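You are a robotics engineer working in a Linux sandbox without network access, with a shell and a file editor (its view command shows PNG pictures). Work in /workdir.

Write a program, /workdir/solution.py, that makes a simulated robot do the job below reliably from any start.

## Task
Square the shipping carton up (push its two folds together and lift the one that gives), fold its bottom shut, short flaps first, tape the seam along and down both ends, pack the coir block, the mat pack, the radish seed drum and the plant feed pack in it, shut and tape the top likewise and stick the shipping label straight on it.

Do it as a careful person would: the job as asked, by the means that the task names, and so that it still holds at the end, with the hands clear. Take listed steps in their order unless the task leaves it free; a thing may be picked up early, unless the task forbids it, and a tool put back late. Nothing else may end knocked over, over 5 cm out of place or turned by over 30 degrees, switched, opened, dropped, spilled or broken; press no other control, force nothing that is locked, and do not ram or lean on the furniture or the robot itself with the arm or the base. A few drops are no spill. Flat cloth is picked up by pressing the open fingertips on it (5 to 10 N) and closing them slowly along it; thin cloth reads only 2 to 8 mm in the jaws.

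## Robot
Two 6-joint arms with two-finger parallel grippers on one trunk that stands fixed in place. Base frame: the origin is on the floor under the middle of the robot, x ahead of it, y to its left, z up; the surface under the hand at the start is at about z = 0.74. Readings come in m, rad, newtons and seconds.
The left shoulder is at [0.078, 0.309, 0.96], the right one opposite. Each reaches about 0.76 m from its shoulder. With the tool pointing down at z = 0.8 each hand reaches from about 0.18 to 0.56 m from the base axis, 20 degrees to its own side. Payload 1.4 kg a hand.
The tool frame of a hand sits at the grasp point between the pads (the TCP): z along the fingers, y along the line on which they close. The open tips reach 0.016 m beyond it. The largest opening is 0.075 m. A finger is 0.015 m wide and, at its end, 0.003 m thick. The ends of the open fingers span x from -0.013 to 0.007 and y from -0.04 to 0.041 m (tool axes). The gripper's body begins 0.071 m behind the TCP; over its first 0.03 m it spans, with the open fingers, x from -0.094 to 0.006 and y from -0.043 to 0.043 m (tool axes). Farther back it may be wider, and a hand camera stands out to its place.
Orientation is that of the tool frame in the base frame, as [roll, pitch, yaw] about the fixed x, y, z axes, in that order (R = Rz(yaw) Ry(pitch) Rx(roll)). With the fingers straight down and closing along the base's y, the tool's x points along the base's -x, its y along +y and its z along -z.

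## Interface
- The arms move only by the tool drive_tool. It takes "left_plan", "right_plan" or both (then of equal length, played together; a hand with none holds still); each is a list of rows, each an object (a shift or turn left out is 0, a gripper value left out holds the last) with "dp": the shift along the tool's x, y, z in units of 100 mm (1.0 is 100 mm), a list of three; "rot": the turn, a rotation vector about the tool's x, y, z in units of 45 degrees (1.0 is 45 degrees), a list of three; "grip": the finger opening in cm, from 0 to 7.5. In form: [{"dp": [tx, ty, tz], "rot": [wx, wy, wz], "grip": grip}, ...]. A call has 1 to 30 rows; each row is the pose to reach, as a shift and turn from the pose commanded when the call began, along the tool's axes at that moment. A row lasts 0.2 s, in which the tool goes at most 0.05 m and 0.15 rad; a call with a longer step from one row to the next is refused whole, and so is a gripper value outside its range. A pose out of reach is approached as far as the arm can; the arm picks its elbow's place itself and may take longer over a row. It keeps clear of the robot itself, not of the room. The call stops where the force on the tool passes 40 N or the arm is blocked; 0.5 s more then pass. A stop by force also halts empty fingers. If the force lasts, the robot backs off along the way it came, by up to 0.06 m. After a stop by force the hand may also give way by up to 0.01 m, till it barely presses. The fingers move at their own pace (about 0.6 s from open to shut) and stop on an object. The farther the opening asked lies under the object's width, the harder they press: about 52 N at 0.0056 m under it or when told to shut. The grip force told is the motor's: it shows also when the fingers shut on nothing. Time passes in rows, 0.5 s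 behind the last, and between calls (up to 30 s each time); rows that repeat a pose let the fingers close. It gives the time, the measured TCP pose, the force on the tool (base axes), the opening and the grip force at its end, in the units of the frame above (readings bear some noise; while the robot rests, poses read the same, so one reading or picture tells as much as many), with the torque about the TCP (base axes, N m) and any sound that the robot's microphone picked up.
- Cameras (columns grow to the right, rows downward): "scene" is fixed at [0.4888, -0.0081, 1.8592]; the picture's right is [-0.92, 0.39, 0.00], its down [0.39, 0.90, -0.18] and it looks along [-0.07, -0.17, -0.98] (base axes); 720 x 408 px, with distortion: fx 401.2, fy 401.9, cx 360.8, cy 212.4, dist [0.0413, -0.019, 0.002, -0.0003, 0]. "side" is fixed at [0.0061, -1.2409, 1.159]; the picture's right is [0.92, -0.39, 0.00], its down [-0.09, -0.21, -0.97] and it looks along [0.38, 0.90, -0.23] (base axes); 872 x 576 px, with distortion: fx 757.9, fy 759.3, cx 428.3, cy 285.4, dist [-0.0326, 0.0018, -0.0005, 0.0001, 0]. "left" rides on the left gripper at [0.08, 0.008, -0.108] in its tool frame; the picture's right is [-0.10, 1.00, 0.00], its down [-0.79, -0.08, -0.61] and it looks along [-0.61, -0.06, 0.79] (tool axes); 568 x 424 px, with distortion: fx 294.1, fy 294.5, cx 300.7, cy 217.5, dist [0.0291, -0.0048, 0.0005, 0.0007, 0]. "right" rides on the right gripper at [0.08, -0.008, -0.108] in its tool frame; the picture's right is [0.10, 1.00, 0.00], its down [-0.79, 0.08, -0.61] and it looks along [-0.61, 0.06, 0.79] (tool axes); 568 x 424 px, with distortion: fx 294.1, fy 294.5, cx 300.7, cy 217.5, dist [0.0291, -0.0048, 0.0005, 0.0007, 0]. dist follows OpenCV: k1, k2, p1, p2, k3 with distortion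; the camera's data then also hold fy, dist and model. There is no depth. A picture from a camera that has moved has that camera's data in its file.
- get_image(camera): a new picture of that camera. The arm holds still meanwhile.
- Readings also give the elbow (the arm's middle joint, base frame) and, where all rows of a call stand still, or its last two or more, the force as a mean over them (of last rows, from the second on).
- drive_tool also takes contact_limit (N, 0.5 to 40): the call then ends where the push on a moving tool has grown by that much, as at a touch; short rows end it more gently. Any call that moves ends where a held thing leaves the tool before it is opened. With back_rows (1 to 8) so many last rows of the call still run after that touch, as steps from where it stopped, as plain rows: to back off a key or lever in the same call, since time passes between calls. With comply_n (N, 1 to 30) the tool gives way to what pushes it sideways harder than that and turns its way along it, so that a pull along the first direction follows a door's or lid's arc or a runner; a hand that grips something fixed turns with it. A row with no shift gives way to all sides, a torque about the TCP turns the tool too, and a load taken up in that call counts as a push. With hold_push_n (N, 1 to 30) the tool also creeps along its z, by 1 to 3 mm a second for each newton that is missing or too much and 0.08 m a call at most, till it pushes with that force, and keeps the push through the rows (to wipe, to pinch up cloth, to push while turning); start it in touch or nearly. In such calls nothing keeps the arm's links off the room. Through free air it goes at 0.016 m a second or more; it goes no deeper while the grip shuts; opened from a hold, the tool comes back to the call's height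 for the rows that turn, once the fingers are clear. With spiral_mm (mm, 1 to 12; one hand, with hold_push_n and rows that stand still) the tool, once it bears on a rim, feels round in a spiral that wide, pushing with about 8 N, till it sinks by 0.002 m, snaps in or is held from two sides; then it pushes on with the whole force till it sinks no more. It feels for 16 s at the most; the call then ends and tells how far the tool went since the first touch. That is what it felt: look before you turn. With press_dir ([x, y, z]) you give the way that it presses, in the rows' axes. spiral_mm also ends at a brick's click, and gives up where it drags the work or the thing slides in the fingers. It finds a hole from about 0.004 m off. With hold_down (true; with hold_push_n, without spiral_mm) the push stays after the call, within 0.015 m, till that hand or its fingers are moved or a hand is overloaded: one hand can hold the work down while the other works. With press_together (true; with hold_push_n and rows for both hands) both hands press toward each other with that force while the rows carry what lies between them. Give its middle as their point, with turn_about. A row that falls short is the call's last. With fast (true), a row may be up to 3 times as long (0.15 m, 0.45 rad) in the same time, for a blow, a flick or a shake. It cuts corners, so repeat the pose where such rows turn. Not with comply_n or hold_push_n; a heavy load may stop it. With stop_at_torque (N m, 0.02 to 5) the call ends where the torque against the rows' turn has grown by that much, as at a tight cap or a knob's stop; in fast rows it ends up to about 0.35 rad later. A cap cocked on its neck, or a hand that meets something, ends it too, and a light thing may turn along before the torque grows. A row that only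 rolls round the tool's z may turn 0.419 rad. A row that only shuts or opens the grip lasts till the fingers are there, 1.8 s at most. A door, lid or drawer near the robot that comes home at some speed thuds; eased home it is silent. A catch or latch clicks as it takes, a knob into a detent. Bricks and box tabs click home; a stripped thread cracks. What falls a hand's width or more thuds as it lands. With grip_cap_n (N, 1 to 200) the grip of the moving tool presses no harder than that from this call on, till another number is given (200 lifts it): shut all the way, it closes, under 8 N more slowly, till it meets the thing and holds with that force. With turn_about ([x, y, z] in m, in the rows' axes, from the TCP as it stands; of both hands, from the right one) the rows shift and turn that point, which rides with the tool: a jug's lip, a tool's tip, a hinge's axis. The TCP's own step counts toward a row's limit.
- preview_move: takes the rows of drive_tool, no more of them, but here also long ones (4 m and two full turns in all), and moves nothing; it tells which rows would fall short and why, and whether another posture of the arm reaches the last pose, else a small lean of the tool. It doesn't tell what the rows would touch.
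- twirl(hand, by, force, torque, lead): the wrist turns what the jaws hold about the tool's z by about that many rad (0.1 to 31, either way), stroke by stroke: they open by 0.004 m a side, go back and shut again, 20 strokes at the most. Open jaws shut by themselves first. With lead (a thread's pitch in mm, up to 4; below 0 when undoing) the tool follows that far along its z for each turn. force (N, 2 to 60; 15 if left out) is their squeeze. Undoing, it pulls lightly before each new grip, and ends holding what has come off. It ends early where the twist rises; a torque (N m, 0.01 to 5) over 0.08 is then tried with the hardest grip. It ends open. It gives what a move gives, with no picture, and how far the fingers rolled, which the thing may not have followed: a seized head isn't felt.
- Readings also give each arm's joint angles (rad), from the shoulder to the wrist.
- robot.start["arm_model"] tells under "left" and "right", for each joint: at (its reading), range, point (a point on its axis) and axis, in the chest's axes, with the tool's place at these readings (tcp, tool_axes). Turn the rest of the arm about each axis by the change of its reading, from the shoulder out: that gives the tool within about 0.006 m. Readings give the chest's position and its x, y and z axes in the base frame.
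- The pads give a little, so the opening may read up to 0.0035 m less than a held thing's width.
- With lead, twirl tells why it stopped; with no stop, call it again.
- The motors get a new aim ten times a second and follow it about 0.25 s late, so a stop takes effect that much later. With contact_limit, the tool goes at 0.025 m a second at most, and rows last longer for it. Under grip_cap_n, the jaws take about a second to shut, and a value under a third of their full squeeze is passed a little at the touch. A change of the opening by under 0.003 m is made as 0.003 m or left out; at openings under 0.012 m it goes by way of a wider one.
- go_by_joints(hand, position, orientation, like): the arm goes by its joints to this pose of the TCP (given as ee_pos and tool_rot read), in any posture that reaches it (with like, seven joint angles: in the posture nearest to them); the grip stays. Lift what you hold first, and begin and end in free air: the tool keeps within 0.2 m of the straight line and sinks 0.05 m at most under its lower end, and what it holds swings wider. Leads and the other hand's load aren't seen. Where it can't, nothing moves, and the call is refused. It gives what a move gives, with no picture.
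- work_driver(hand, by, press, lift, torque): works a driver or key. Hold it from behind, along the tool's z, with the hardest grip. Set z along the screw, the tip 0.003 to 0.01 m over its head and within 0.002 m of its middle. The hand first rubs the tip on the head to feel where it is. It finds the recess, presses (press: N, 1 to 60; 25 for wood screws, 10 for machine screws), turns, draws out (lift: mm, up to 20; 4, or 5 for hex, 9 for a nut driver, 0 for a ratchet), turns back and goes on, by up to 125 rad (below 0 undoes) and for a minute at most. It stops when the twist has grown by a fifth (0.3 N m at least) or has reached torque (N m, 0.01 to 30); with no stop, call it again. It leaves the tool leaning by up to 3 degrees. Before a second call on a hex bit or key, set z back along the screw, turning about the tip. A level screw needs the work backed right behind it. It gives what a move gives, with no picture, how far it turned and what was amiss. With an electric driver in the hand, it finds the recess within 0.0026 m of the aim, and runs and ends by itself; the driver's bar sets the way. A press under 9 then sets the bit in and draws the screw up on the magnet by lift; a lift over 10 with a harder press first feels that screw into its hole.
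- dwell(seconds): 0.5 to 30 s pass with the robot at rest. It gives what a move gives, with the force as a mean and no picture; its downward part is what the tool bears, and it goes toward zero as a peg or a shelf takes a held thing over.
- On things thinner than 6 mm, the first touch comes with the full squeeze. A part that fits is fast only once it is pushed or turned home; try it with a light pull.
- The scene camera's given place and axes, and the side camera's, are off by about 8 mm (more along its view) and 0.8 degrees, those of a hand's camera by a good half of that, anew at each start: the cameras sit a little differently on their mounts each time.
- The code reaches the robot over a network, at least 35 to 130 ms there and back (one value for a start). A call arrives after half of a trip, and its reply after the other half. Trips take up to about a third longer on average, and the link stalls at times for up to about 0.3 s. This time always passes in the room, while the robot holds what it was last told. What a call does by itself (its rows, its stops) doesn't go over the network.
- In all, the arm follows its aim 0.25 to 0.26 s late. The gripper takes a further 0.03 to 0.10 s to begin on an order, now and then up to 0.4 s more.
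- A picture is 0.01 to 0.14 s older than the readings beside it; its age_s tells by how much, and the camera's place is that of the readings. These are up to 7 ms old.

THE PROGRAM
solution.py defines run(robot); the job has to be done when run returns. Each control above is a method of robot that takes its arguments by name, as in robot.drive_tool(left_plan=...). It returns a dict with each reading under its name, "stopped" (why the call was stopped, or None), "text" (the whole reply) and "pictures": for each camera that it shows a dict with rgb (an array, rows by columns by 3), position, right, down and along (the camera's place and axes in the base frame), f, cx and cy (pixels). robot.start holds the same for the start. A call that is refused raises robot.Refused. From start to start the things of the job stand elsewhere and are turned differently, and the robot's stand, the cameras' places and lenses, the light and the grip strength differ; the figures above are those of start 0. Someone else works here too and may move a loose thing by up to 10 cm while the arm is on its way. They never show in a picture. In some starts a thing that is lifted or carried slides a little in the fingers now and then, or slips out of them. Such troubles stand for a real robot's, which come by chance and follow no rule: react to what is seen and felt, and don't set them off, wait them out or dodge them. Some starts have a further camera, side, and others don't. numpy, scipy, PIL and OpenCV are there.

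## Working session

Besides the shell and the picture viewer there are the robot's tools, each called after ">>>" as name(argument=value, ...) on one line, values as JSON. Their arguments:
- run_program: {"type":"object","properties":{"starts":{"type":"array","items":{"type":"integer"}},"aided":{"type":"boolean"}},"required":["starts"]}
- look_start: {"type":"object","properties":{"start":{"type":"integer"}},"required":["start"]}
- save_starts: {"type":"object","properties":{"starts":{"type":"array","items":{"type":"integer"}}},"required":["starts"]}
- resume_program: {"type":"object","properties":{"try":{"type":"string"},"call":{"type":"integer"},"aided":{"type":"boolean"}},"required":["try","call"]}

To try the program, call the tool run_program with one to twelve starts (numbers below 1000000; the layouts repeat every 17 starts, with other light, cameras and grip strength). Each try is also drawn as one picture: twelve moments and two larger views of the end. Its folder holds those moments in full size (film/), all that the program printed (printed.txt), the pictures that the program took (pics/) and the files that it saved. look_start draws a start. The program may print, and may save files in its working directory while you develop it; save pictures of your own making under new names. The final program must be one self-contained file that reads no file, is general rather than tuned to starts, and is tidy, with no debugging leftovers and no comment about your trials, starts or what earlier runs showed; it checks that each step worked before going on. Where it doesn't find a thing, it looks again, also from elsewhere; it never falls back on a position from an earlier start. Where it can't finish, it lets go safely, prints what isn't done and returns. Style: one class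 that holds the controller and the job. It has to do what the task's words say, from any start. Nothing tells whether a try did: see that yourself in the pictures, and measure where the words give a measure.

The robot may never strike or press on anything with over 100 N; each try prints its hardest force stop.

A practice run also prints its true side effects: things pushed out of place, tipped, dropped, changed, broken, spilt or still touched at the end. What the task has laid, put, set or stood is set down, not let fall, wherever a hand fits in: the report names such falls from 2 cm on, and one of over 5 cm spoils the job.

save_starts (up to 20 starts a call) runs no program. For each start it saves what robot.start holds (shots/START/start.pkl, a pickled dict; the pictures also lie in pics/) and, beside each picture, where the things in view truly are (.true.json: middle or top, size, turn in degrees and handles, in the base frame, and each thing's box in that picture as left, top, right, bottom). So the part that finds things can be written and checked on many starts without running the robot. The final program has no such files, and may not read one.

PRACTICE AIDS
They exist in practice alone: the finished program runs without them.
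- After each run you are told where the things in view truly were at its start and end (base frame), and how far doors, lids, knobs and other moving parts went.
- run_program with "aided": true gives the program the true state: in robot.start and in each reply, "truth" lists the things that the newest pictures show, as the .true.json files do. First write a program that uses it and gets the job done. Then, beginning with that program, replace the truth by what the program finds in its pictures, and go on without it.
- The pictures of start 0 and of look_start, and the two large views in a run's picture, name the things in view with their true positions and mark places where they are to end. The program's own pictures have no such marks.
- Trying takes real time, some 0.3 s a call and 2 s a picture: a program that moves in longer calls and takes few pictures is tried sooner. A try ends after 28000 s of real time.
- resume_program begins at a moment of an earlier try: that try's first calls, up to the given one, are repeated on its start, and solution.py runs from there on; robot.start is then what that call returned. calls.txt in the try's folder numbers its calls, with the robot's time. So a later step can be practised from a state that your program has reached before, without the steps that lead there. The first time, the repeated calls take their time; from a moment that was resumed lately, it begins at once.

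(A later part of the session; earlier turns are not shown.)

```bash
cd /workdir && cat src/80_job.py && cat nw.py && grep -n "def observe" -A42 src/50_find.py
```

```text
    # ------------------------------------------------------------ the job

    def squaring_steps(self, goal):
        for _ in range(2):
            if not np.allclose(np.c_[goal.p, goal.R], np.c_[self.things["carton"].p, self.things["carton"].R], atol=0.005):
                self.lay_out(goal)
        if goal.angle < 68:
            self.square_up()
        self.carry_carton(-1, self.work.spot, -90)

    def closing_steps(self, work):
        self.note("carton", Record(kind="carton", angle=88, flaps={}, p=vec(*work.spot, self.table_z + HEIGHT / 2 + FLAP), R=rot(Z, -90) @ rot(X, -90)))
        for end in (-1, 1):
            self.fold_flaps()
            self.carry_carton(end, work.spot, work.yaw)
            if norm(self.things["carton"].p[:2] - work.spot) > 0.01:
                raise Trouble("the carton cannot be turned there")
            self.fold_flaps()
            self.stow("right")
            self.bear_gun(WORKING_GRASP)
            self.hold_flaps()
            self.tape_seam()
            self.unload("right")
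            if end < 0:
                self.tumble(work)
                self.tumble(work)
                self.carry_carton(1, work.spot, -90)
        gun = self.things["gun"]
        gaps = [box_distance(gun.p + GUN_BALLS[:, :3] @ gun.R.T, box) - GUN_BALLS[:, 3] for box in solid(self.things["carton"])]
        self.rehearsal.gap = min(self.rehearsal.gap, np.min(gaps) - 0.015)

    def plan_work(self):
        """Chooses where and how turned the carton is to be closed, by going through the steps in thought."""
        choices = sorted(product((0.425, 0.41, 0.44), np.arange(-0.21, 0.1, 0.03), (0, -5, 5)),
                         key=lambda c: abs(c[0] - 0.425) + abs(c[1] + 0.025) + abs(c[2]) / 250)
        self.zones["work"] = best = cheapest(lambda work: self.rehearse(Packer.closing_steps, work),
                                             [Record(spot=vec(x, y), yaw=np.clip(-21 + 100 * y, -36, -22) + turn) for x, y, turn in choices], 1.7)
        self.work = best.choice
        log('   work', self.work.spot, self.work.yaw, best.cost, best.room, best.gap, best.apart, best.why)

    def plan_squaring(self):
        """Chooses where to square the carton: where it lies if that will do, else as near there as may be."""
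        carton = self.things["carton"]

        def effort(goal):
            return norm(goal.p - carton.p) / 0.2 + abs(wrap(heading(goal.R[:, 0]) - heading(carton.R[:, 0]))) / 60

        goals = [changed(carton, p=vec(x, side * y, carton.p[2]), R=rot(Z, side * yaw))
                 for x, y, yaw, side in product((0.34, 0.37, 0.4, 0.43, 0.46), np.arange(0, 0.3, 0.04), range(80, 121, 10), (-1, 1))]
        goals = [goal for goal in goals if all(self.inside_table(goal.p + np.outer((-0.22, 0, 0.22), goal.R[:, 0])) > (0.03, 0.07, 0.03))]
        goals = [carton] + sorted((goal for goal in goals if effort(goal) > 0.2), key=effort)[:200]
        bonus = 1.5 * self.tries["sliding the carton"] + 5 * (carton.angle > 5)
        self.zones["squaring"] = best = cheapest(lambda goal: self.rehearse(Packer.squaring_steps, goal, effort(goal) / 2 or -bonus), goals, 1)
        log('   squaring', best.choice.p, heading(best.choice.R[:, 0]), effort(best.choice), best.cost, best.room, best.gap, best.apart, best.why)
        return best.choice

    def tape(self):
        """Presses the long flaps down and tapes the seam."""
        self.take_gun(WORKING_GRASP)
        self.hold_flaps()
        if self.tape_seam():
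            self.taped.add(self.lid().end)
        self.stow("left", outward=20)
        self.put_down("right", self.arms["right"].load.thing)

    def next_step(self):
        """What has to be done now, going by what was last seen: its name, the method and its arguments."""
        if any(arm.load for arm in self.arms.values()):
            return "emptying the hands", self.recover
        carton, gun, end = self.things["carton"], self.things["gun"], 1 if self.taped else -1
        part = "top" if end > 0 else "bottom"

        def angles(walls):
            return [carton.flaps.get((wall, end), 0) for wall in walls]

        def folded(walls):
            return min(angles(walls)) > (35 if walls is LONG else 66)

        if len(self.taped) < 2:
            self.zones.pop("squaring", None)
            lying = abs(carton.R[2, 2]) > 0.5 and not self.taped
            goal = self.plan_squaring() if lying else carton
            parking = self.plan_parking()
            for name in self.in_the_way():
                if push := self.plan_push(name):
                    return f"pushing the {name} nearer", self.push_nearer, name, push
                return f"moving the {name} aside", self.relocate, name
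            if parking is not gun:
                return "laying the tape gun ready", self.shift_gun, parking
            if goal is not carton:
                return "sliding the carton", self.lay_out, goal
            if lying and carton.angle < 68:
                return "squaring the carton", self.square_up, self.tries["squaring the carton"] % 3 != 1
            if end * carton.R[2, 1] < 0.5 and abs(carton.R[2, 2]) < 0.5:
                task = f"tipping the carton onto its {'end' if abs(carton.R[2, 1]) > 0.5 else 'bottom'}"
                return task, self.tumble, self.work, 90, (0, 4, -4, 7, -7)[self.tries[task] % 5]
            yaw = self.work.yaw if folded(SHORT) else -90
            astray = norm(carton.p[:2] - self.work.spot) / 0.012 + abs(wrap(heading(carton.R[:, 0]) - yaw, 180)) / 6
            setting, standing = f"setting the carton straight, {part} up", f"standing the carton {part} up at {yaw:.0f} degrees"
            if folded(LONG) and astray > (4 if self.tries[f"taping the {part}"] < 2 else 1.5) and self.tries[setting] <= 2 * self.tries[standing]:
                return setting, self.tumble, self.work, 0
            if end * carton.R[2, 1] < 0.5 or astray > (2.5 if folded(SHORT) and not folded(LONG) else 4):
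                return standing, self.carry_carton, end, self.work.spot, yaw
            if max(angles(LONG)) > 7 + 2 * self.tries[f"opening the {part}"] and min(angles(SHORT)) < 15:
                return f"opening the {part}", self.spread_flaps
            for name in SLOTS:
                if name in self.things and self.in_carton(self.things[name].p):
                    self.packed[name] = self.things.pop(name)
                if name in self.things and end > 0:
                    self.zones.clear()
                    return f"packing the {name}", self.lay_flat if self.things[name].size[2] > 0.07 else self.pack, name
            if not folded(LONG):
                return f"folding the {part}'s {'long' if folded(SHORT) else 'short'} flaps", self.fold_flaps
            return f"taping the {part}", self.tape
        if norm(gun.p - self.gun_home.p) > 0.02 or gun.R[:, 0] @ self.gun_home.R[:, 0] < cos(8):
            return "putting the tape gun back", self.shift_gun, self.gun_home
        if not self.label:
            return "sticking the label on", self.stick_label
        return None

    def recover(self):
        """After a step has gone wrong: sets down what is still held, lets go of the carton and backs away."""
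        for hand, arm in sorted(self.arms.items(), key=lambda item: not item[1].load):
            pose = self.pose(hand)
            if arm.load and self.gap(hand) < arm.load.width - 0.012:
                self.missed = arm.load.thing.kind
                self.fallen.add(self.missed)
                self.release(hand, changed(arm.load.thing, p=vec(*pose.p[:2], arm.load.thing.p[2])), 0.03)
            with suppress(Trouble):
                self.move(0.06, **{one: self.pose(one) for one in ([hand] if arm.load else SIDE)})
                if not arm.load:
                    self.unload(hand)
                    self.set_grip(hand, max(self.gap(hand), 0.015))
                self.move(0.06, **{hand: self.raised(hand, pose, 0.085 if 0.1 < pose.p[2] - self.table_z < 0.25 else 0.04)})
            if not arm.in_step:
                self.resync(hand)
            if arm.load:
                thing = arm.load.thing
                self.put_down(hand, self.free_spot(hand, thing, arm.load).place if thing.kind in GOODS else thing)
        self.stow(*sorted(SIDE, key=lambda hand: -self.aim(hand).p[2]), outward=20)

    def do_job(self):
        try:
            self.persist("surveying the table", self.survey)
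            self.mark('cal')
            self.plan_work()
            self.work_on()
            print("The carton is packed, taped and labelled.")
        except Exception as trouble:
            left = {"the bottom": -1 not in self.taped, **{f"packing the {name}": name not in self.packed for name in GOODS},
                    "the top": 1 not in self.taped, "the label": not self.label}
            print(f"Stopped, because {trouble}. Not done: {', '.join(filter(left.get, left))}.")
            log('EXC', trouble, self.where(trouble))
        self.attempt("clearing the hands", self.stow, *SIDE)

    def persist(self, task, *step):
        if not any(self.attempt(task, *step) for _ in range(3)):
            raise Trouble(f"{task} does not work")

    def attempt(self, task, method, *arguments):
        """Does one step; tells whether it went through without trouble."""
        try:
            method(*arguments)
            return True
        except Exception as trouble:
            print(f"While {task}: {trouble}.")
            log('TROUBLE', trouble if isinstance(trouble, Trouble) else 'BUG ' + repr(trouble), self.where(trouble))
        for _ in range(3):
            self.seed += 1
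            with suppress(Trouble):
                self.recover()
                break
        return False

    def work_on(self):
        while step := self.next_step():
            task, before = step[0], self.things["carton"]
            self.tries[task] += 1
            if self.tries[task] > 15:
                raise Trouble(f"{task} does not work")
            log('>>', task)
            self.attempt(*step)
            self.persist("looking at the carton", self.observe, before)
            if self.missed:
                self.persist(f"looking for the {self.missed}", self.hunt, self.missed)
                self.missed = None
            self.mark(task)
from off import *
import re
ims=[]; D=[]
for r in sorted(sum([glob.glob('runs/'+a+'_*') for a in sys.argv[1:]],[])):
    t=open(r+'/log.txt').read()
    for m in re.finditer(r'check tape (\w+).*',t):
        b=re.search(r'\n== (\d+) taping the (\w+)',t[m.end():])
        if not b: continue
        n=int(b[1]); L=[load(f) for f in views(r[5:]) if n-6<=int(f.split('view')[1][:4])<=n and 'scene' not in f]
        if len(L)<2: continue
        s=mark(r[5:]+'/..',n) if 0 else None
        st=pickle.loads(zlib.decompress(open(f'{r}/mark_{n}.pk','rb').read()))[2]; s=L[-1][0]; s.things=st['things']
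        rolls=re.findall(r'roll (0\.1\d+) .*?(rip)* ?$',t[t.rfind('landed',0,m.start()):m.start()],re.M)
        pat=''.join('r' if x else '.' for _,x in rolls)
        lid=s.lid(); a,y=np.mgrid[-40:70,-65:66]/1000
        pts=lid.p+np.dstack([-(LENGTH+CARD)/2-np.minimum(a,0),y,-np.maximum(a,0)])@lid.R.T
        v=max((v for _,v in L),key=lambda v:-unit(v.p-pts[70,65])@lid.R[:,0])
        im=sample(v.rgb,project(v,pts)).astype(np.float32); D.append((r,b[2],m[1],pat,im.copy(),-unit(v.p-pts[70,65])@lid.R[:,0]))
        im[40:]*=150/max(np.median(im[44:].max(2)),1); im=im.clip(0,255).astype(np.uint8)
        cv2.putText(im,r.split('start')[1]+b[2][0]+' '+m[1][0]+' '+pat,(2,12),0,0.4,(0,0,255),1); ims.append(im)
pickle.dump(D,open('/tmp/nw.pk','wb'))
mont(ims,12,131)
185:    def observe(self, before):
186-        """Looks at the carton from both sides and from above, and finds the loose things anew."""
187-        for hand in sorted(SIDE, key=lambda hand: self.aim(hand).p[2]):
188-            self.watch(hand)
189-        views = [self.look(camera) for camera in self.mounts]
190-        self.find_carton(views, before)
191-        for name in ("gun", *GOODS):
192-            if name in self.things:
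193-                near = [view for view in views[:-1] if norm(view.p - self.things[name].p) < 0.5]
194-                self.spot_best(name, views[-1:], near + views[-1:], reach=0.16, leeway=0.025)
195-        if self.peeled:
196-            self.label = self.find_label(views)
197-
198-    def confirm(self, name, *hands):
199-        """Just before hands meet a thing, looks whether it is still there."""
200-        known = self.things[name]
201-        if self.rehearsal:
202-            return known
203-        views = [self.look(camera) for camera in (*hands, "scene")]
204-        if name == "carton":
205-            found = self.fit_carton(views, known, (10, 5, 3))
206-            log('   confirm', self.tell_carton(found))
207-            if found.count > 40 and (found.score < 0.35 or norm(found.p - known.p) > 0.01):
208-                raise Trouble("the carton has moved")
209-            return known
210-        found = trace(views[0], known) if name in GOODS else None
211-        log('   confirm', found and self.tell_spot(name, changed(found, seen=1), found.score > 0.85))
212-        if found and found.score > 0.85:
213-            self.things[name] = found
214-        elif not self.spot(name, views, 0.16).sure:
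215-            self.tries[name] += 1
216-            if self.tries[name] % 2:
217-                self.missed = name
218-                raise Trouble(f"the {name} is not where it was")
219-        elif norm(self.things[name].p - known.p) > 0.02 or np.any(self.things[name].size != known.size):
220-            raise Trouble(f"the {name} has moved")
221-        return self.things[name]
```

```bash
cd /workdir && grep -n "def tape_track" -A22 src/10_shapes.py && cat src/20_vision.py | head -140
```

```text
38:def tape_track(at):
39-    """The roller's way up the far wall, along the seam and down the near wall, measured from the lid's middle.
40-
41-    Gives the roller's axis, the way ahead, the way into the card and the lean of the gun's handle.
42-    """
43-    end, radius = 0.0985, 0.022
44-    bend = radius * np.pi / 2
45-    R = rot(Y, np.interp(at, (-end - bend, -end, end, end + bend), (90, 0, 0, -90)))
46-    point = radius * R[:, 2] - np.clip(at, -end, end) * X - (0.008 + max(abs(at) - end - bend, 0)) * Z
47-    return point, -R[:, 0], -R[:, 2], np.interp(at, (-0.02, end + 0.02), (-5, 45))
48-
49-
50-def solid(thing):
51-    """Boxes that fill a thing. A carton has its origin in its middle, the gun in its handle, the rest on the table."""
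52-    if thing.kind == "carton":
53-        boxes = carton_plates(thing).values()
54-        if thing.angle < 5:
55-            boxes = [Box(ZERO, vec((LENGTH + WIDTH) / 2, HEIGHT / 2 + FLAP, 0.006), EYE)]
56-    elif thing.kind == "gun":
57-        boxes = [Box(ZERO, vec(0.061, 0.011, 0.017), EYE), Box(ROLL, vec(0.05, 0.05, 0.029), EYE),
58-                 Box(vec(0.2, -0.02, 0), vec(0.048, 0.018, 0.029), rot(Z, -25))]
59-    elif thing.kind == "leaflet":
60-        boxes = [Box(vec(0.095, 0, 0.132), vec(0.163, 0.21, 0.004), rot(Y, -55)),


# ---------------------------------------------------------------- pictures

def project(view, points):
    """Pixels of points; those behind the camera or far outside its field land outside the picture."""
    local = (points - view.p) @ view.R
    x, y = np.moveaxis(np.clip(local[..., :2] / np.maximum(local[..., 2:], 1e-3), -1.6, 1.6), -1, 0)
    (k1, k2, p1, p2, k3), r2 = view.dist, x * x + y * y
    near = np.minimum(r2, 2.0)
    gain = 1 + near * (k1 + near * (k2 + near * k3))
    bent = np.stack([x * gain + 2 * p1 * x * y + p2 * (r2 + 2 * x * x),
                     y * gain + 2 * p2 * x * y + p1 * (r2 + 2 * y * y)], -1)
    return bent * np.diag(view.K)[:2] + view.K[:2, 2]


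def rays(view, pixels):
    flat = cv2.undistortPoints(np.asarray(pixels, float).reshape(-1, 1, 2), view.K, view.dist).reshape(-1, 2)
    return np.c_[flat, np.ones(len(flat))] @ view.R.T


def on_level(view, pixels, z):
    along = rays(view, pixels)
    return view.p + along * ((z - view.p[2]) / np.minimum(along[:, 2:], -0.02))


def sample(image, pixels):
    """Values of an image at any array of pixels; zero outside it."""
    flat = np.asarray(pixels, np.float32).reshape(-1, 2)
    rows = np.pad(flat, ((0, 256 - len(flat) % 256), (0, 0))).reshape(-1, 256, 2)
    values = cv2.remap(image, rows, None, cv2.INTER_LINEAR).reshape((-1,) + image.shape[2:])
    return values[:len(flat)].reshape(np.shape(pixels)[:-1] + image.shape[2:])


def gripper_outline(grip):
    """Corners of the convex parts of a gripper that its own camera sees, in the tool's axes."""
    parts = [vec(*product((0.008, -0.06), (-0.05, 0.05), (-0.069, -0.125)))]
    for s in (-1, 1):
        a, b, c = s * grip / 2, s * (grip / 2 + 0.003), s * (grip / 2 + 0.027)
        parts.append(vec((0.006, a, 0.017), (0.006, b, 0.017), (-0.012, a, 0.017),
                         *product((0.008, -0.094), (a, c), (-0.062, -0.072))))
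    return parts


def tints(rgb):
    """Log brightness, redness and blueness."""
    red, green, blue = np.moveaxis(np.log(rgb.astype(np.float32) + 8), -1, 0)
    return np.stack([red, red - green, blue - green], -1)


def warmth(rgb):
    return np.clip(tints(rgb) @ np.float32((0, 1, -1)), -0.05, 0.65)


def lattice(box, count=2):
    return box.centre + (np.column_stack(grid(*[np.linspace(-1, 1, count)] * 3)) * box.half) @ box.axes.T


def first_hits(eye, along, boxes, shrink=0.0004):
    """How many of its lengths each ray from an eye goes before it meets one of the boxes."""
    nearest = np.full(along.shape[:-1], np.inf)
    for box in boxes:
        start, way = ((eye - box.centre) @ box.axes)[:, None], box.axes.T @ along.T + 1e-9
        a, b = ((side * (box.half[:, None] - shrink) - start) / way for side in (-1, 1))
        entry = np.maximum(np.minimum(a, b).max(0), 1e-3)
        nearest = np.where(entry < np.minimum(np.maximum(a, b).min(0), nearest), entry, nearest)
    return nearest


def behind(eye, points, boxes):
    return first_hits(eye, points - eye, boxes) < 1


def outline(view, boxes, spacing=0.008):
    """Points on the silhouette of boxes: the box, the place in it (from -1 to 1) and the outward way in the picture."""
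    which, local, along, outward = [], [], [], []
    for k, box in enumerate(boxes):
        eye = (view.p - box.centre) @ box.axes / box.half
        for axis, s, t in product(range(3), (-1, 1), (-1, 1)):
            a, b, count = s * EYE[axis - 1], t * EYE[axis - 2], int(2 * box.half[axis] / spacing)
            if (eye @ a > 1) != (eye @ b > 1):
                local += [a + b + EYE[axis] * ((2 * n + 1) / count - 1) for n in range(count)]
                which, along = which + [k] * count, along + [box.axes[:, axis]] * count
                outward += [box.axes @ (a + b)] * count
    which, local = np.array(which), np.array(local)
    points = spots(boxes, which, local)
    away = unit(np.cross(points - view.p, along))
    away *= np.sign((away * outward).sum(1))[:, None]
    pixels = project(view, points)
    normal = unit(project(view, points + 1e-4 * np.array(along)) - pixels)[:, ::-1] * (1, -1)
    normal *= np.sign((normal * (project(view, points + 1e-4 * away) - pixels)).sum(1))[:, None]
    free = ~behind(view.p, 2 * (points + 0.0008 * away) - view.p, boxes)
    return which[free], local[free], normal[free]


def spots(boxes, which, local):
    centre, half, axes = (np.array(part)[which] for part in zip(*boxes))
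    return centre + apply(axes, local * half)


def find_steps(view, pixels, normal, reach):
    """How far along each normal the warmth of the card falls off most steeply, and by how much."""
    width = 1 + reach / 12
    offsets = np.arange(-int(reach + 3 * width), int(reach + 3 * width) + 0.1, 0.5)
    line = pixels[:, None] + offsets[:, None] * normal[:, None]
    fall = -gaussian_filter1d(sample(view.warmth, line), 2 * width, order=1) * 5 * width
    valid = minimum_filter1d(sample(view.open, line), int(8 * width))
    best = np.clip((fall * valid * np.exp(-0.5 * (offsets / reach) ** 2)).argmax(1), 1, len(offsets) - 2)
    a, b, c = (fall[np.arange(len(best)), best + k] for k in (-1, 0, 1))
    peak = valid[np.arange(len(best)), best] * (np.abs(offsets[best]) <= reach)
    return offsets[best] + np.clip((a - c) / np.minimum(a - 2 * b + c, -1e-6) / 4, -1, 1), b * peak


def edginess(view, points, along):
    """How clearly the picture shows an edge through or close by each point that runs along the given way."""
    if "edges" not in view.maps:
        view.maps["edges"] = cv2.GaussianBlur(np.log(view.rgb.astype(np.float32) + 20), (0, 0), 0.8)
    pixels = project(view, points)
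    way = unit(project(view, points + 1e-4 * along) - pixels)
    reach = 3 if view.camera in SIDE else 2
    line = pixels + np.arange(-reach, reach + 1)[:, None, None] * way[:, ::-1] * (1, -1)
    colours = sample(view.maps["edges"], line + vec(-3, 0, 3)[:, None, None, None] * way)
    steps = colours[:, 2:] - colours[:, :-2]
    return np.clip((norm(steps.mean(0)) - norm(steps.std(0))).max(0) / 0.25, 0, 1)


def improve(misses, x, spread, scale, trust=1.0):
    """One robust least-squares step on x, whose parts are known to lie within about spread of zero."""
    miss = misses(x)
    slope = np.column_stack([(misses(x + 1e-3 * step) - miss) / 1e-3 for step in np.diag(spread)])
    step = np.zeros(len(x))
    for _ in range(4):
        weighted = slope.T * trust / (scale ** 2 + (miss + slope @ step) ** 2)
        step = -np.linalg.solve(weighted @ slope + np.eye(len(x)), weighted @ miss + x / spread)
    return x + step * spread
```

```bash
cd /workdir && export OMP_NUM_THREADS=1 && cat off.py | head -60 && cat src/25_looks.py | head -60 && python3 nw.py 103 106 107 108 2>&1 | tail -3
```

```text
"""offline helpers: from off import *"""
import glob,os,json,sys
os.chdir('/workdir')
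exec(compile(''.join(open(f).read() for f in sorted(glob.glob('src/[0-8]*.py')))+open('dev.py').read(),'/workdir/lib.py','exec'))
os.system('rm -f v/a.png; cat src/[0-8]*.py dev.py > lib.py')
np.set_printoptions(precision=3,suppress=True,linewidth=200)
def log(*a): QUIET or print(*[np.round(x,3).tolist() if isinstance(x,(np.ndarray,float)) else x for x in a])
def load(f):
    v,st=pickle.loads(zlib.decompress(open(f,'rb').read())); s=Packer.__new__(Packer); vars(s).update(st)
    for a in s.arms.values(): a.error=np.r_[a.error,0][:13]
    v.open=v.open.astype(np.float32); v.tints=relative_tints(v,s.table_z); v.maps={}; v.nearness=0*v.open; up(s); v.warmth=warmth(v.rgb); s.rehearsal=None
    return s,v
def views(d,cam=''): return sorted(glob.glob(f'runs/{d}/view*{cam}.pk'))
def shot(n):
    return Packer(Record(start=pickle.load(open(f'shots/{n}/start.pkl','rb'))))
def truth(n): return {t['name']:t for f in glob.glob(f'shots/{n}/pics/*.true.json') for t in json.load(open(f))['things']}
def mont(ims,cols,w,out='v/a.png'):
    ims=[cv2.resize(i,(w,int(i.shape[0]*w/i.shape[1])),interpolation=cv2.INTER_AREA if w<i.shape[1] else cv2.INTER_CUBIC) for i in ims]; h=max(i.shape[0] for i in ims)
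    ims=[np.pad(i,((0,h-i.shape[0]),(0,0),(0,0))) for i in ims]; ims+=[ims[0]*0]*(-len(ims)%cols)
    cv2.imwrite(out,np.vstack([np.hstack(ims[i:i+cols]) for i in range(0,len(ims),cols)])[...,::-1])
def masked(v):
    im=v.rgb.copy(); cv2.drawContours(im,cv2.findContours(v.open.astype(np.uint8),cv2.RETR_LIST,cv2.CHAIN_APPROX_NONE)[0],-1,(0,255,255),1); return im
def dots(im,P,col=(255,0,0),r=1):
    for p in np.reshape(P,(-1,2)): cv2.circle(im,np.round(p*16).astype(int).tolist(),int(r*16),col,-1,cv2.LINE_AA,4)
    return im
def text(im,t): cv2.putText(im,str(t),(4,22),0,0.7,(255,255,0),2); return im
def scene(n):
    """a Dev controller for a layout, filled from truth, arms stowed"""
    s=shot(n); s.__class__=Dev; T={k.replace('shipping carton ',''):t for k,t in truth(n).items()}
    s.robot=Record(T=T,fake=True); s.things={k:true_thing(T,k) for k in LOOKS if true_thing(T,k)}; s.table_z=min(t['foot_top_z'][0] for t in T.values() if 'foot_top_z' in t)
    for h in SIDE: s.arms[h].q=vec(-75*DEG,-.35,2,.9,np.pi/2,0)
    return s
SCENES=pickle.load(open('scenes.pk','rb'))
def full(n):
    s=shot(n); s.table_z,th=SCENES[n]; s.things=dict(th); s.table=s.things.pop('table')
    for h in SIDE: s.arms[h].q=vec(-75*DEG,-.35,2,.9,np.pi/2,0)
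    return s
def mark(r,n):
    _,name,st,T=pickle.loads(zlib.decompress(open(glob.glob(f'runs/{r}*/mark_{n}.pk')[0],'rb').read())); s=Packer.__new__(Packer); vars(s).update(st); s.T=T; up(s); return s
def marks(r):
    import re
    return sorted(int(re.findall(r'mark_(\d+)',f)[0]) for f in glob.glob(f'runs/{r}/mark_*.pk'))
def up(s):
    for k,t in s.things.items(): t.size=getattr(t,'size',GOODS.get(k))
    if isinstance(s.packed,set): s.packed={}
    s.fallen=getattr(s,'fallen',set()); s.moved=Counter(getattr(s,'moved',set()))
def drymark(n,text,k=0):
    b=[x for x in open(f'/tmp/dry/{n}/log.txt').read().split('\n== ')[1:] if text in x][k]
    _,name,st,T=pickle.loads(zlib.decompress(open(f'/tmp/dry/{n}/mark_{b.split()[0]}.pk','rb').read())); s=Packer.__new__(Packer); vars(s).update(st); up(s); return s


# A pixel has a colour if all its terms are positive; light, red and blue are its tints relative to the table's.
COLOURS = {"table": lambda light, red, blue: (light + 0.7, 0.22 - light, 0.14 - abs(red), 0.16 - abs(blue - 0.03)),
           "white": lambda light, red, blue: (light - 0.15, 0.22 - abs(red - 0.1), 0.25 - abs(blue - 0.05)),
           "dark": lambda light, red, blue: (-0.3 - light, 0.35 - abs(red - 0.15), blue + 0.1),
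           "card": lambda light, red, blue: (red - blue - 0.28, red - 0.1, light + 1.6),
           "brown": lambda light, red, blue: (-0.05 - light, red - blue - 0.25, red - 0.1),
           "red": lambda light, red, blue: (red - 0.4, blue - 0.05, red - blue - 0.15),
           "yellow": lambda light, red, blue: (light + 0.6, red - blue - 0.35, -0.15 - blue - 1.3 * red, red + 0.1),
           "green": lambda light, red, blue: (-light, -0.09 - red, 0.1 - blue),
           "orange": lambda light, red, blue: (light + 0.8, red - 0.2, red - blue - 0.5)}


def rim(length, width, *heights, at=0.0):
    steps = np.linspace(-0.5, 0.5, 7)
    return vec(*[(at + a * length, b * width, z) for a, b, z in product(steps, steps, heights) if max(abs(a), abs(b)) == 0.5])


def circle(radius, z, middle=ZERO):
    return middle + radius * rot(Z, np.arange(0, 360, 15))[..., 0] + z * Z


def on_easel(length, width):
    return rim(length, width, 0.004) @ rot(Y, -55).T + vec(0.095, 0, 0.132)


# For each kind of thing, the colours that points on it show; a minus means any other colour.
LOOKS = {
    "leaflet": [("white", np.vstack([on_easel(0.28, 0.38), on_easel(0.318, 0.412)])), ("-white", on_easel(0.345, 0.44))],
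    "carton": [("card", np.vstack([rim(0.2, 0.14, 0), rim(0.33, 0.23, 0), rim(0.357, 0.25, 0)])),
               ("-card", np.vstack([rim(0.372, 0.264, 0), rim(0.39, 0.28, 0)]))],
    "table": [("table", np.vstack([rim(*TABLE * part - 0.01, 0) for part in (0.6, 0.9, 1)])),
              ("-table", np.vstack([rim(*TABLE + more, 0) for more in (0.01, 0.06)]))],
    "feeder": [("white", rim(0.102, 0.071, 0.075, at=-0.03)), ("-white", rim(0.114, 0.083, 0.075, at=-0.03)),
               ("dark", rim(0.112, 0.114, 0.075)[7:]), ("white", rim(0.03, 0.04, 0.075, at=-0.015))],
    "gun": [("green", rim(0.112, 0.016, 0.012, -0.012)), ("green", circle(0.028, 0.029, ROLL)), ("orange white", circle(0.042, 0.025, ROLL))],
    "coir block": [("brown", rim(0.081, 0.048, 0.004, 0.031)), ("white", rim(0.054, 0.033, 0.032))],
    "mat pack": [("white", rim(0.09, 0.038, 0.028)), ("white green", rim(0.091, 0.046, 0.003, 0.028)),
                 ("-white dark", rim(0.108, 0.064, 0.028))],
    "radish seed drum": [("red", np.vstack([circle(0.012, 0.044), circle(0.023, 0.044)])), ("-red", circle(0.03, 0.04))],
    "plant feed pack": [("yellow", rim(0.033, 0.033, 0.042)), ("yellow orange", rim(0.037, 0.037, 0.003, 0.041)),
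                        ("-yellow", rim(0.048, 0.048, 0.042))]}


SURE = {"leaflet": 0.5, "carton": 0.72, "table": 0.45, "feeder": 0.72, "gun": 0.72,
        "coir block": 0.66, "mat pack": 0.66, "radish seed drum": 0.72, "plant feed pack": 0.66}


def fallen_looks(name):
    """Size and looks of one of the goods, for each other way in which it may lie after a fall."""
    a, b, c = GOODS[name]
    if "drum" in name:
        ring, axle = circle(1, 0)[:13] @ rot(X, -90), a / 2 * Z
        return [(vec(a, c, b), [("red", axle + a / 2 * ring + 0.018 * Y), ("-red table", axle + a / 2 * ring - 0.006 * Y),
                                ("-red", axle + (a / 2 + 0.004) * ring + 0.028 * Y)])]
    body = {"coir block": "brown white", "mat pack": "green white", "plant feed pack": "yellow orange"}[name]
    return [(size, [(body, rim(*size[:2] - 0.005, 0.004, size[2])), (body, rim(*size[:2] / 2, size[2])), ("-" + body, rim(*size[:2] + 0.012, size[2]))])
            for size in vec((a, b, c), (a, c, b), (c, b, a))]
```

View /workdir/v/a.png

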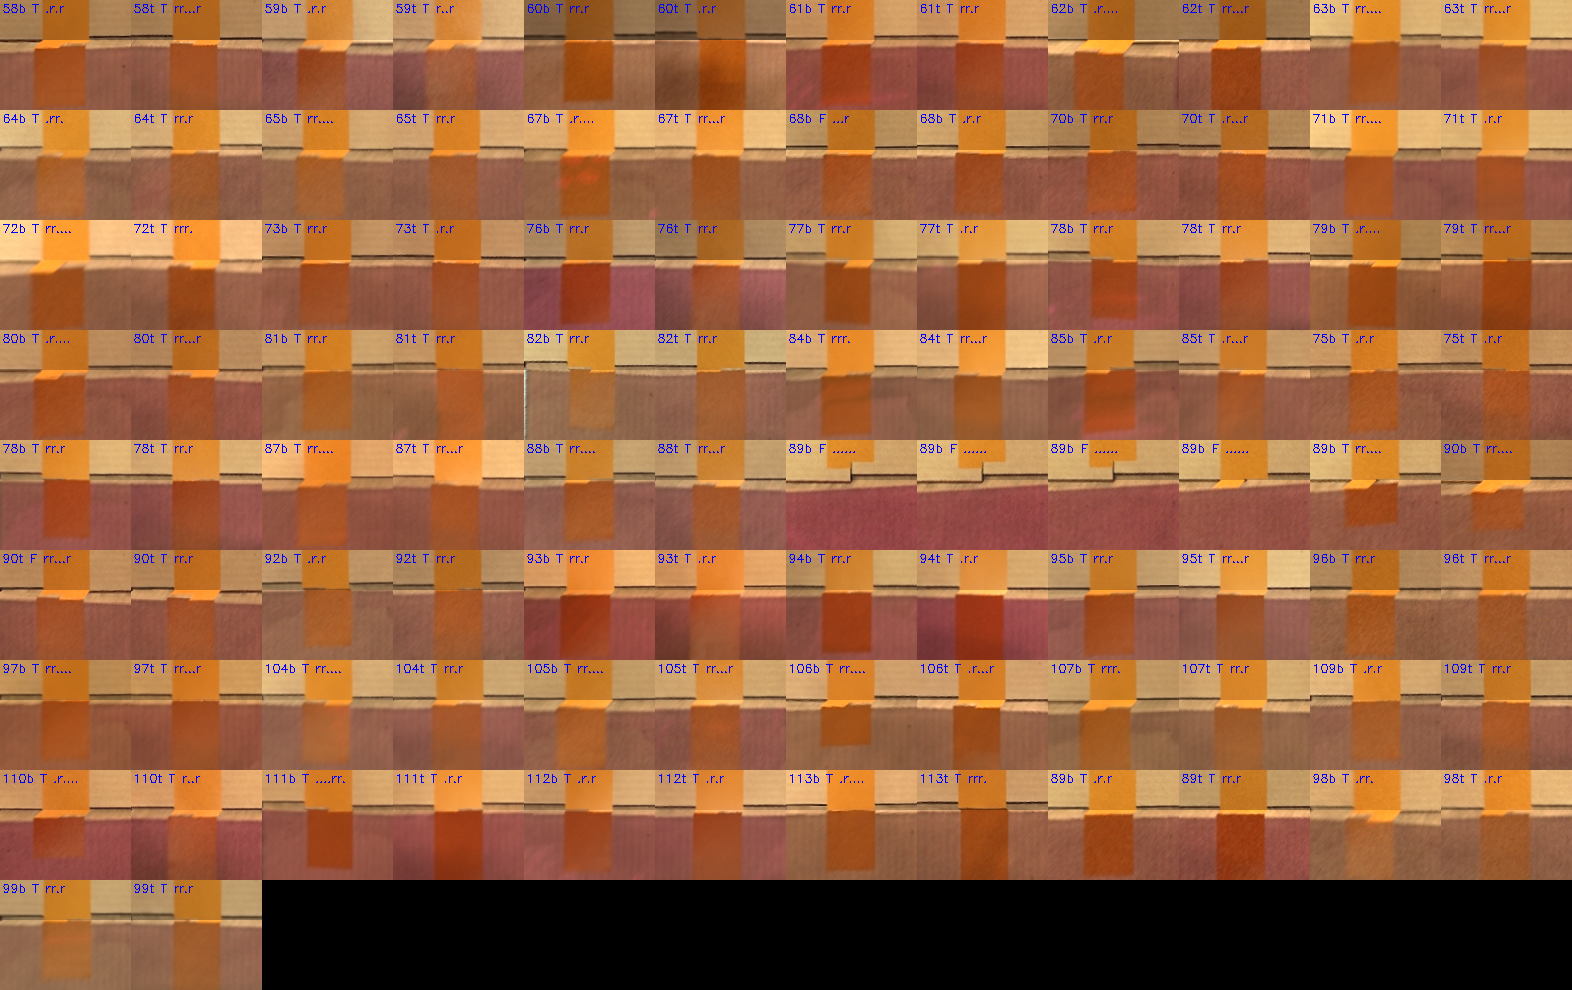

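```bash
cd /workdir && cat ends.py && cat > /tmp/t.py <<'E'
import pickle,numpy as np,cv2
D=pickle.load(open('/tmp/nw.pk','rb'))
out=[]
for r,p,ok,pat,im,c in D:
    L=np.log(im+8); b=L[...,2]-L[...,1]
    w=b[40:]
    mid=w[:,55:76].mean(1); side=(w[:,10:25].mean(1)+w[:,-25:-10].mean(1))/2
    d=side-mid
    out.append((d[42:50].mean()/max(d[12:25].mean(),.1),r.split('start')[1]+p[0],ok[0],pat,round(c,2),[round(float(d[a:a+8].mean()),2) for a in range(10,66,8)]))
for o in sorted(out)[:22]: print(round(o[0],2),*o[1:])
print(sorted(round(o[-1][1],2) for o in out)[:15])
E
python3 /tmp/t.py
```

```text
from off import *
ims=[]
for r in sorted(glob.glob('runs/'+sys.argv[1]+'*')):
    best={}
    for f in sorted(glob.glob(r+'/view*.pk')):
        v,st=pickle.loads(zlib.decompress(open(f,'rb').read()))
        if not st['taped']: continue
        c=st['things']['carton']; T=st['T']; P=dict(zip(carton_plates(c),placed(carton_plates(c).values(),c.p,c.R)))
        E=[norm(P[w].centre-T[n]['centre']) for w in WALLS for n in [w+' wall' if w!='front' else 'shipping carton'] if n in T and T[n]['n']>=max(t['n'] for t in T.values())-3]
        if not E or max(E)>0.012: continue
        for w in SHORT:
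            n=unit(P[w].centre-c.p); d=v.p-P[w].centre
            a,b=np.mgrid[-60:61,-85:86]/1000; pts=P[w].centre+a[...,None]*-c.R[:,1]+b[...,None]*c.R[:,2]; px=project(v,pts)
            vis=sample(v.open.astype(np.float32),px)[:,55:115].mean(); sc=max(unit(d)@n,0)*vis**3/norm(d)**.5
            k=(len(st['taped']),w if len(st['taped'])==1 else 'near' if n[0]<0 else 'far')
            if sc>best.get(k,(0,))[0]: best[k]=(sc,sample(v.rgb,px))
    if not best: continue
    for k in [(1,SHORT[0]),(1,SHORT[1]),(2,'near'),(2,'far')]:
        im=best[k][1].astype(np.float32) if k in best else np.zeros((121,171,3),np.float32); im=(im*130/max(np.median(im.max(2)),1)).clip(0,255).astype(np.uint8)
        cv2.putText(im,r.split('start')[1]+' '+str(k[0])+k[1],(2,12),0,0.4,(255,255,0),1); ims.append(im)
mont(ims,8,171)
-0.07 89b F ...... 0.44 [-0.0, -0.01, -0.01, -0.0, -0.01, 0.0, 0.01]
-0.03 89b F ...... 0.49 [-0.02, 0.0, -0.0, -0.01, -0.0, 0.0, 0.01]
-0.02 89b F ...... 0.49 [-0.02, -0.0, -0.0, -0.01, -0.0, 0.0, 0.01]
0.12 89b F ...... 0.5 [-0.02, -0.01, 0.01, -0.01, 0.01, -0.0, 0.0]
0.3 89b T rr.... 0.38 [0.56, 0.55, 0.55, 0.54, 0.16, 0.0, -0.01]
0.35 106b T rr.... 0.43 [0.61, 0.59, 0.59, 0.57, 0.21, 0.0, 0.0]
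0.56 110b T .r.... 0.35 [0.44, 0.45, 0.42, 0.39, 0.25, 0.01, 0.01]
0.67 59b T .r.r 0.45 [0.55, 0.54, 0.49, 0.43, 0.38, 0.35, 0.33]
0.67 82b T rr.r 0.34 [0.35, 0.3, 0.26, 0.25, 0.22, 0.2, 0.04]
0.69 98b T .rr. 0.36 [0.36, 0.25, 0.23, 0.19, 0.2, 0.19, 0.19]
0.69 93t T .r.r 0.29 [0.33, 0.3, 0.27, 0.25, 0.22, 0.21, 0.19]
0.7 65b T rr.... 0.37 [0.41, 0.36, 0.31, 0.29, 0.26, 0.24, 0.23]
0.74 75t T .r.r 0.41 [0.48, 0.48, 0.47, 0.45, 0.35, 0.31, 0.27]
0.75 96b T rr.r 0.41 [0.53, 0.49, 0.47, 0.4, 0.38, 0.36, 0.3]
0.75 97b T rr.... 0.33 [0.53, 0.5, 0.45, 0.42, 0.39, 0.33, 0.08]
0.75 68b F ...r 0.34 [0.48, 0.46, 0.41, 0.37, 0.35, 0.32, 0.26]
0.75 85t T .r...r 0.39 [0.42, 0.39, 0.35, 0.33, 0.3, 0.28, 0.25]
0.76 81b T rr.r 0.39 [0.5, 0.48, 0.44, 0.4, 0.37, 0.34, 0.09]
0.76 64b T .rr. 0.35 [0.41, 0.35, 0.31, 0.29, 0.28, 0.26, 0.24]
0.76 73b T rr.r 0.37 [0.46, 0.42, 0.38, 0.34, 0.33, 0.3, 0.2]
0.77 76t T rr.r 0.39 [0.41, 0.39, 0.38, 0.34, 0.31, 0.3, 0.29]
0.77 90b T rr.... 0.34 [0.37, 0.38, 0.37, 0.35, 0.29, 0.03, -0.0]
[-0.01, -0.01, 0.0, -0.0, 0.25, 0.3, 0.3, 0.3, 0.31, 0.33, 0.34, 0.35, 0.35, 0.35, 0.35]
```

```bash
cd /workdir; ls v | head -40; ./Q 108_start106 'taping the bottom' | grep -n "roll 0.1\|check tape\|landed\|TROUBLE" | head -40
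```

```text
a.png
b.png
scenes0.png
scenes1.png
scenes2.png
side0.png
18:   landed [.08,.0,.005]
25:   landed [.116,-.001,-.049]
37:   landed [.09,.003,.014]
70:   landed [-.127,.01,-.015]
90:TROUBLE the roller has left its track tape:2191 tape_seam:1794 roll_tape:1761 press:1752 roller_miss:1729
```

```bash
cd /workdir && for r in 108_start106 108_start110 107_start90 108_start109; do echo "--- $r"; grep -n "roll 0\.0[6-9]\|roll 0.1\|check tape\|landed \[-\|TROUBLE\|hover" runs/$r/log.txt | grep -v hover | head -34 | cut -c1-130; done
```

```text
--- 108_start106
115:TROUBLE a move was cut short: stopped in row 6 (left hand): the held thing left the tool; the commanded pose is now the measur
207:TROUBLE a move was cut short: stopped in row 5 (right hand): the held thing left the tool; the commanded pose is now the measu
566:   roll 0.074 [-0.075, -0.001, 0.014] [0.0, 0.2, 0.0] -9,3,-8 rip
568:   roll 0.088 [-0.088, -0.001, 0.014] [0.1, 0.2, 0.0] -8,3,-8 
570:   roll 0.091 [-0.092, -0.001, 0.014] [0.1, 0.3, 0.0] -8,3,-8 rip
575:   landed [-0.127, 0.01, -0.015]
578:   roll 0.145 [-0.119, -0.003, -0.017] [0.0, 0.2, -0.2] -7,4,-8 
580:   roll 0.159 [-0.121, -0.005, -0.04] [0.0, 0.5, 0.2] -9,2,-8 
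582:   roll 0.145 [-0.121, -0.003, -0.023] [0.0, 0.2, 0.2] -10,1,-8 rip
584:   roll 0.159 [-0.121, -0.001, -0.038] [0.0, 0.3, 0.5] -10,1,-8 
586:   roll 0.171 [-0.12, 0.002, -0.046] [0.0, 0.1, 0.5] -10,2,-8 
589:   roll 0.145 [-0.121, 0.001, -0.017] [0.0, 0.1, 0.3] -9,2,-8 
591:   roll 0.159 [-0.121, 0.002, -0.033] [0.0, -0.1, 0.3] -10,2,-8 
593:   roll 0.171 [-0.121, 0.0, -0.046] [0.0, -0.1, 0.3] -10,1,-8 
596:   roll 0.145 [-0.12, -0.002, -0.023] [0.0, 0.0, 0.5] -11,1,-8 
599:TROUBLE the roller has left its track tape:2191 tape_seam:1794 roll_tape:1761 press:1752 roller_miss:1729
728:   roll 0.071 [-0.074, 0.0, 0.014] [-0.2, -0.1, 0.0] -6,1,7 rip
730:   roll 0.085 [-0.088, 0.001, 0.014] [-0.1, -0.1, 0.0] -5,0,7 rip
732:   roll 0.091 [-0.092, -0.0, 0.014] [-0.1, -0.1, 0.0] -5,0,7 
736:   landed [-0.122, 0.011, -0.011]
739:   roll 0.145 [-0.109, -0.008, -0.012] [0.0, 0.5, -0.6] -7,-2,7 rip
741:   roll 0.159 [-0.111, -0.006, -0.033] [0.0, 0.9, -0.6] -10,-4,7 rip
744:   roll 0.161 [-0.114, -0.003, -0.034] [0.0, 0.2, -0.1] -13,-7,7 
747:   roll 0.171 [-0.117, -0.001, -0.044] [0.0, 0.2, -0.2] -16,-10,7 
750:   roll 0.171 [-0.106, -0.006, -0.044] [0.0, 0.4, -0.1] -19,-12,8 
752:   roll 0.181 [-0.109, -0.007, -0.054] [0.0, 0.9, -0.3] -22,-15,8 
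757:   check tape True 38 9.5 riprip ripriprip ripripripripriprip riprip
885:TROUBLE the mat pack has moved pack:2014 pick:1846 confirm:1301
1179:   roll 0.073 [-0.075, 0.0, 0.014] [-0.1, 0.0, 0.0] 3,3,-10 rip
1181:   roll 0.087 [-0.091, 0.0, 0.014] [0.1, 0.0, 0.0] 4,2,-10 rip
1183:   roll 0.091 [-0.092, 0.003, 0.014] [0.1, -0.2, 0.0] 4,2,-10 
1188:   landed [-0.119, 0.008, -0.014]
1190:   roll 0.145 [-0.12, 0.005, -0.014] [-0.0, -0.3, -0.4] 3,1,-10 
1193:   roll 0.159 [-0.11, -0.017, -0.042] [-0.0, 0.8, 0.1] 0,-1,-10 rip
--- 108_start110
484:   roll 0.074 [-0.075, -0.0, 0.014] [0.1, 0.1, 0.0] -14,-1,8 rip
486:   roll 0.088 [-0.089, 0.0, 0.014] [0.1, 0.1, 0.0] -13,-1,8 
488:   roll 0.091 [-0.091, -0.0, 0.014] [0.1, 0.1, 0.0] -14,-1,8 rip
492:   landed [-0.122, 0.009, -0.016]
495:   roll 0.145 [-0.12, 0.003, -0.018] [-0.0, -0.2, -0.1] -15,-3,8 
497:   roll 0.159 [-0.121, 0.0, -0.032] [-0.0, -0.2, -0.3] -16,-3,8 rip
499:   roll 0.161 [-0.121, 0.002, -0.033] [-0.0, -0.1, -0.2] -16,-4,8 
501:   roll 0.171 [-0.121, 0.001, -0.044] [-0.0, -0.2, -0.4] -16,-4,8 
503:   roll 0.171 [-0.121, 0.001, -0.044] [-0.0, -0.1, -0.1] -16,-4,8 
505:   roll 0.181 [-0.12, 0.002, -0.054] [-0.0, -0.2, -0.2] -16,-4,8 
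512:   check tape True 38 7.5 ripriprip ripriprip ripripripripriprip rip
906:   roll 0.074 [-0.075, 0.0, 0.014] [0.0, -0.1, 0.0] -10,-2,7 rip
908:   roll 0.088 [-0.085, 0.0, 0.014] [-0.0, -0.1, 0.0] -11,-2,7 
910:   roll 0.091 [-0.087, 0.0, 0.014] [-0.2, -0.1, 0.0] -11,-2,7 
914:   landed [-0.121, 0.007, -0.017]
916:   roll 0.145 [-0.121, 0.004, -0.018] [-0.0, -0.3, -0.1] -11,-1,7 rip
918:   roll 0.159 [-0.121, 0.002, -0.031] [-0.0, -0.5, -0.3] -11,-1,7 
920:   roll 0.161 [-0.12, 0.003, -0.033] [-0.0, -0.2, -0.2] -11,-2,7 
923:   roll 0.171 [-0.121, 0.002, -0.044] [-0.0, -0.4, -0.4] -11,-2,7 rip
929:   check tape True 38 7.5 rip, riprip ripriprip ripripripriprip rip
--- 107_start90
406:   roll 0.074 [-0.074, 0.0, 0.014] [0.2, -0.0, 0.0] -7,5,8 rip
408:   roll 0.088 [-0.088, -0.001, 0.014] [0.2, 0.0, 0.0] -6,4,8 rip
410:   roll 0.091 [-0.092, -0.001, 0.014] [0.2, 0.1, 0.0] -6,4,8 
415:   landed [-0.12, 0.009, -0.012]
418:   roll 0.145 [-0.12, 0.001, -0.014] [-0.0, -0.1, -0.4] -9,1,8 rip
421:   roll 0.159 [-0.121, 0.001, -0.036] [-0.0, -0.1, -0.3] -10,0,8 rip
424:   roll 0.161 [-0.115, -0.003, -0.036] [0.0, 0.2, 0.0] -13,-3,8 
426:   roll 0.171 [-0.118, 0.001, -0.043] [0.0, 0.1, -0.2] -16,-6,8 
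429:   roll 0.171 [-0.114, -0.001, -0.043] [0.0, 0.1, -0.2] -19,-8,8 
431:   roll 0.181 [-0.117, -0.002, -0.054] [0.0, 0.2, -0.4] -22,-11,8 
438:   check tape True 38 7.5 rip ripriprip ripripripripriprip riprip
853:   roll 0.072 [-0.076, -0.0, 0.014] [0.1, -0.1, 0.0] -8,1,-7 rip
855:   roll 0.086 [-0.089, -0.001, 0.014] [0.2, -0.1, 0.0] -8,1,-7 rip
857:   roll 0.091 [-0.093, -0.002, 0.014] [0.2, 0.0, 0.0] -8,1,-7 
862:   landed [-0.122, 0.009, -0.011]
864:   roll 0.145 [-0.121, 0.004, -0.013] [-0.0, -0.3, -0.5] -7,2,-7 rip
867:   roll 0.159 [-0.118, -0.01, -0.041] [-0.0, 0.5, -0.0] -10,-1,-7 rip
869:   roll 0.161 [-0.121, -0.007, -0.041] [0.0, 0.5, 0.4] -11,-3,-7 
871:   roll 0.171 [-0.121, -0.0, -0.045] [0.0, 0.5, 0.3] -12,-3,-7 
873:   roll 0.171 [-0.12, 0.001, -0.045] [-0.0, -0.0, -0.0] -12,-3,-7 
877:   roll 0.181 [-0.121, -0.0, -0.057] [0.0, -0.0, 0.0] -12,-3,-7 snap, rip
882:   check tape False 38 7.5 rip, , ripsnap, riprip ripriprip ripripripripriprip riprip
962:   roll 0.073 [-0.075, 0.001, 0.014] [-0.0, -0.1, 0.0] -13,-1,9 rip
964:   roll 0.087 [-0.091, 0.001, 0.014] [0.1, -0.1, 0.0] -13,-1,9 rip
966:   roll 0.091 [-0.094, -0.0, 0.014] [0.2, -0.1, 0.0] -13,-1,9 
971:   landed [-0.124, 0.012, -0.011]
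973:   roll 0.145 [-0.12, 0.005, -0.013] [-0.0, -0.4, -0.5] -10,3,9 rip
975:   roll 0.159 [-0.121, -0.005, -0.039] [-0.0, -0.1, -0.2] -10,2,9 rip
977:   roll 0.161 [-0.121, -0.003, -0.04] [0.0, 0.2, 0.3] -11,2,9 
979:   roll 0.171 [-0.12, 0.002, -0.046] [0.0, 0.1, 0.2] -10,2,9 rip
985:   check tape True 38 7.5 rip, riprip ripriprip ripripripripriprip riprip
--- 108_start109
476:   roll 0.074 [-0.076, -0.001, 0.014] [0.4, 0.1, 0.0] 0,5,10 rip
478:   roll 0.088 [-0.089, -0.001, 0.014] [0.4, 0.1, 0.0] 1,4,10 
480:   roll 0.091 [-0.092, -0.002, 0.014] [0.5, 0.3, 0.0] 1,4,10 rip
484:   landed [-0.122, 0.009, -0.013]
487:   roll 0.145 [-0.12, 0.002, -0.015] [-0.0, -0.1, -0.3] 1,4,10 
489:   roll 0.159 [-0.121, -0.003, -0.036] [-0.0, 0.1, -0.2] -1,3,10 rip
491:   roll 0.161 [-0.121, -0.001, -0.036] [0.0, 0.1, 0.0] -1,3,10 
493:   roll 0.171 [-0.121, 0.001, -0.045] [-0.0, 0.0, -0.0] -1,3,10 rip
500:   check tape True 38 7.5 riprip ripriprip ripripripripriprip rip
905:   roll 0.074 [-0.076, -0.001, 0.014] [0.3, 0.1, 0.0] 2,1,11 rip
907:   roll 0.088 [-0.091, -0.001, 0.014] [0.4, 0.2, 0.0] 2,1,11 rip
909:   roll 0.091 [-0.091, 0.003, 0.014] [0.4, 0.0, 0.0] 1,1,11 
914:   landed [-0.123, 0.008, -0.015]
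916:   roll 0.145 [-0.12, 0.003, -0.016] [-0.0, -0.2, -0.3] 3,3,11 rip
918:   roll 0.159 [-0.121, -0.004, -0.038] [0.0, 0.0, 0.0] 3,3,11 rip
920:   roll 0.161 [-0.12, -0.003, -0.038] [0.0, 0.2, 0.2] 3,3,11 
922:   roll 0.171 [-0.121, -0.001, -0.046] [0.0, 0.2, 0.2] 3,3,11 rip
927:   check tape True 38 7.5 rip, riprip ripriprip ripripripripriprip riprip
```

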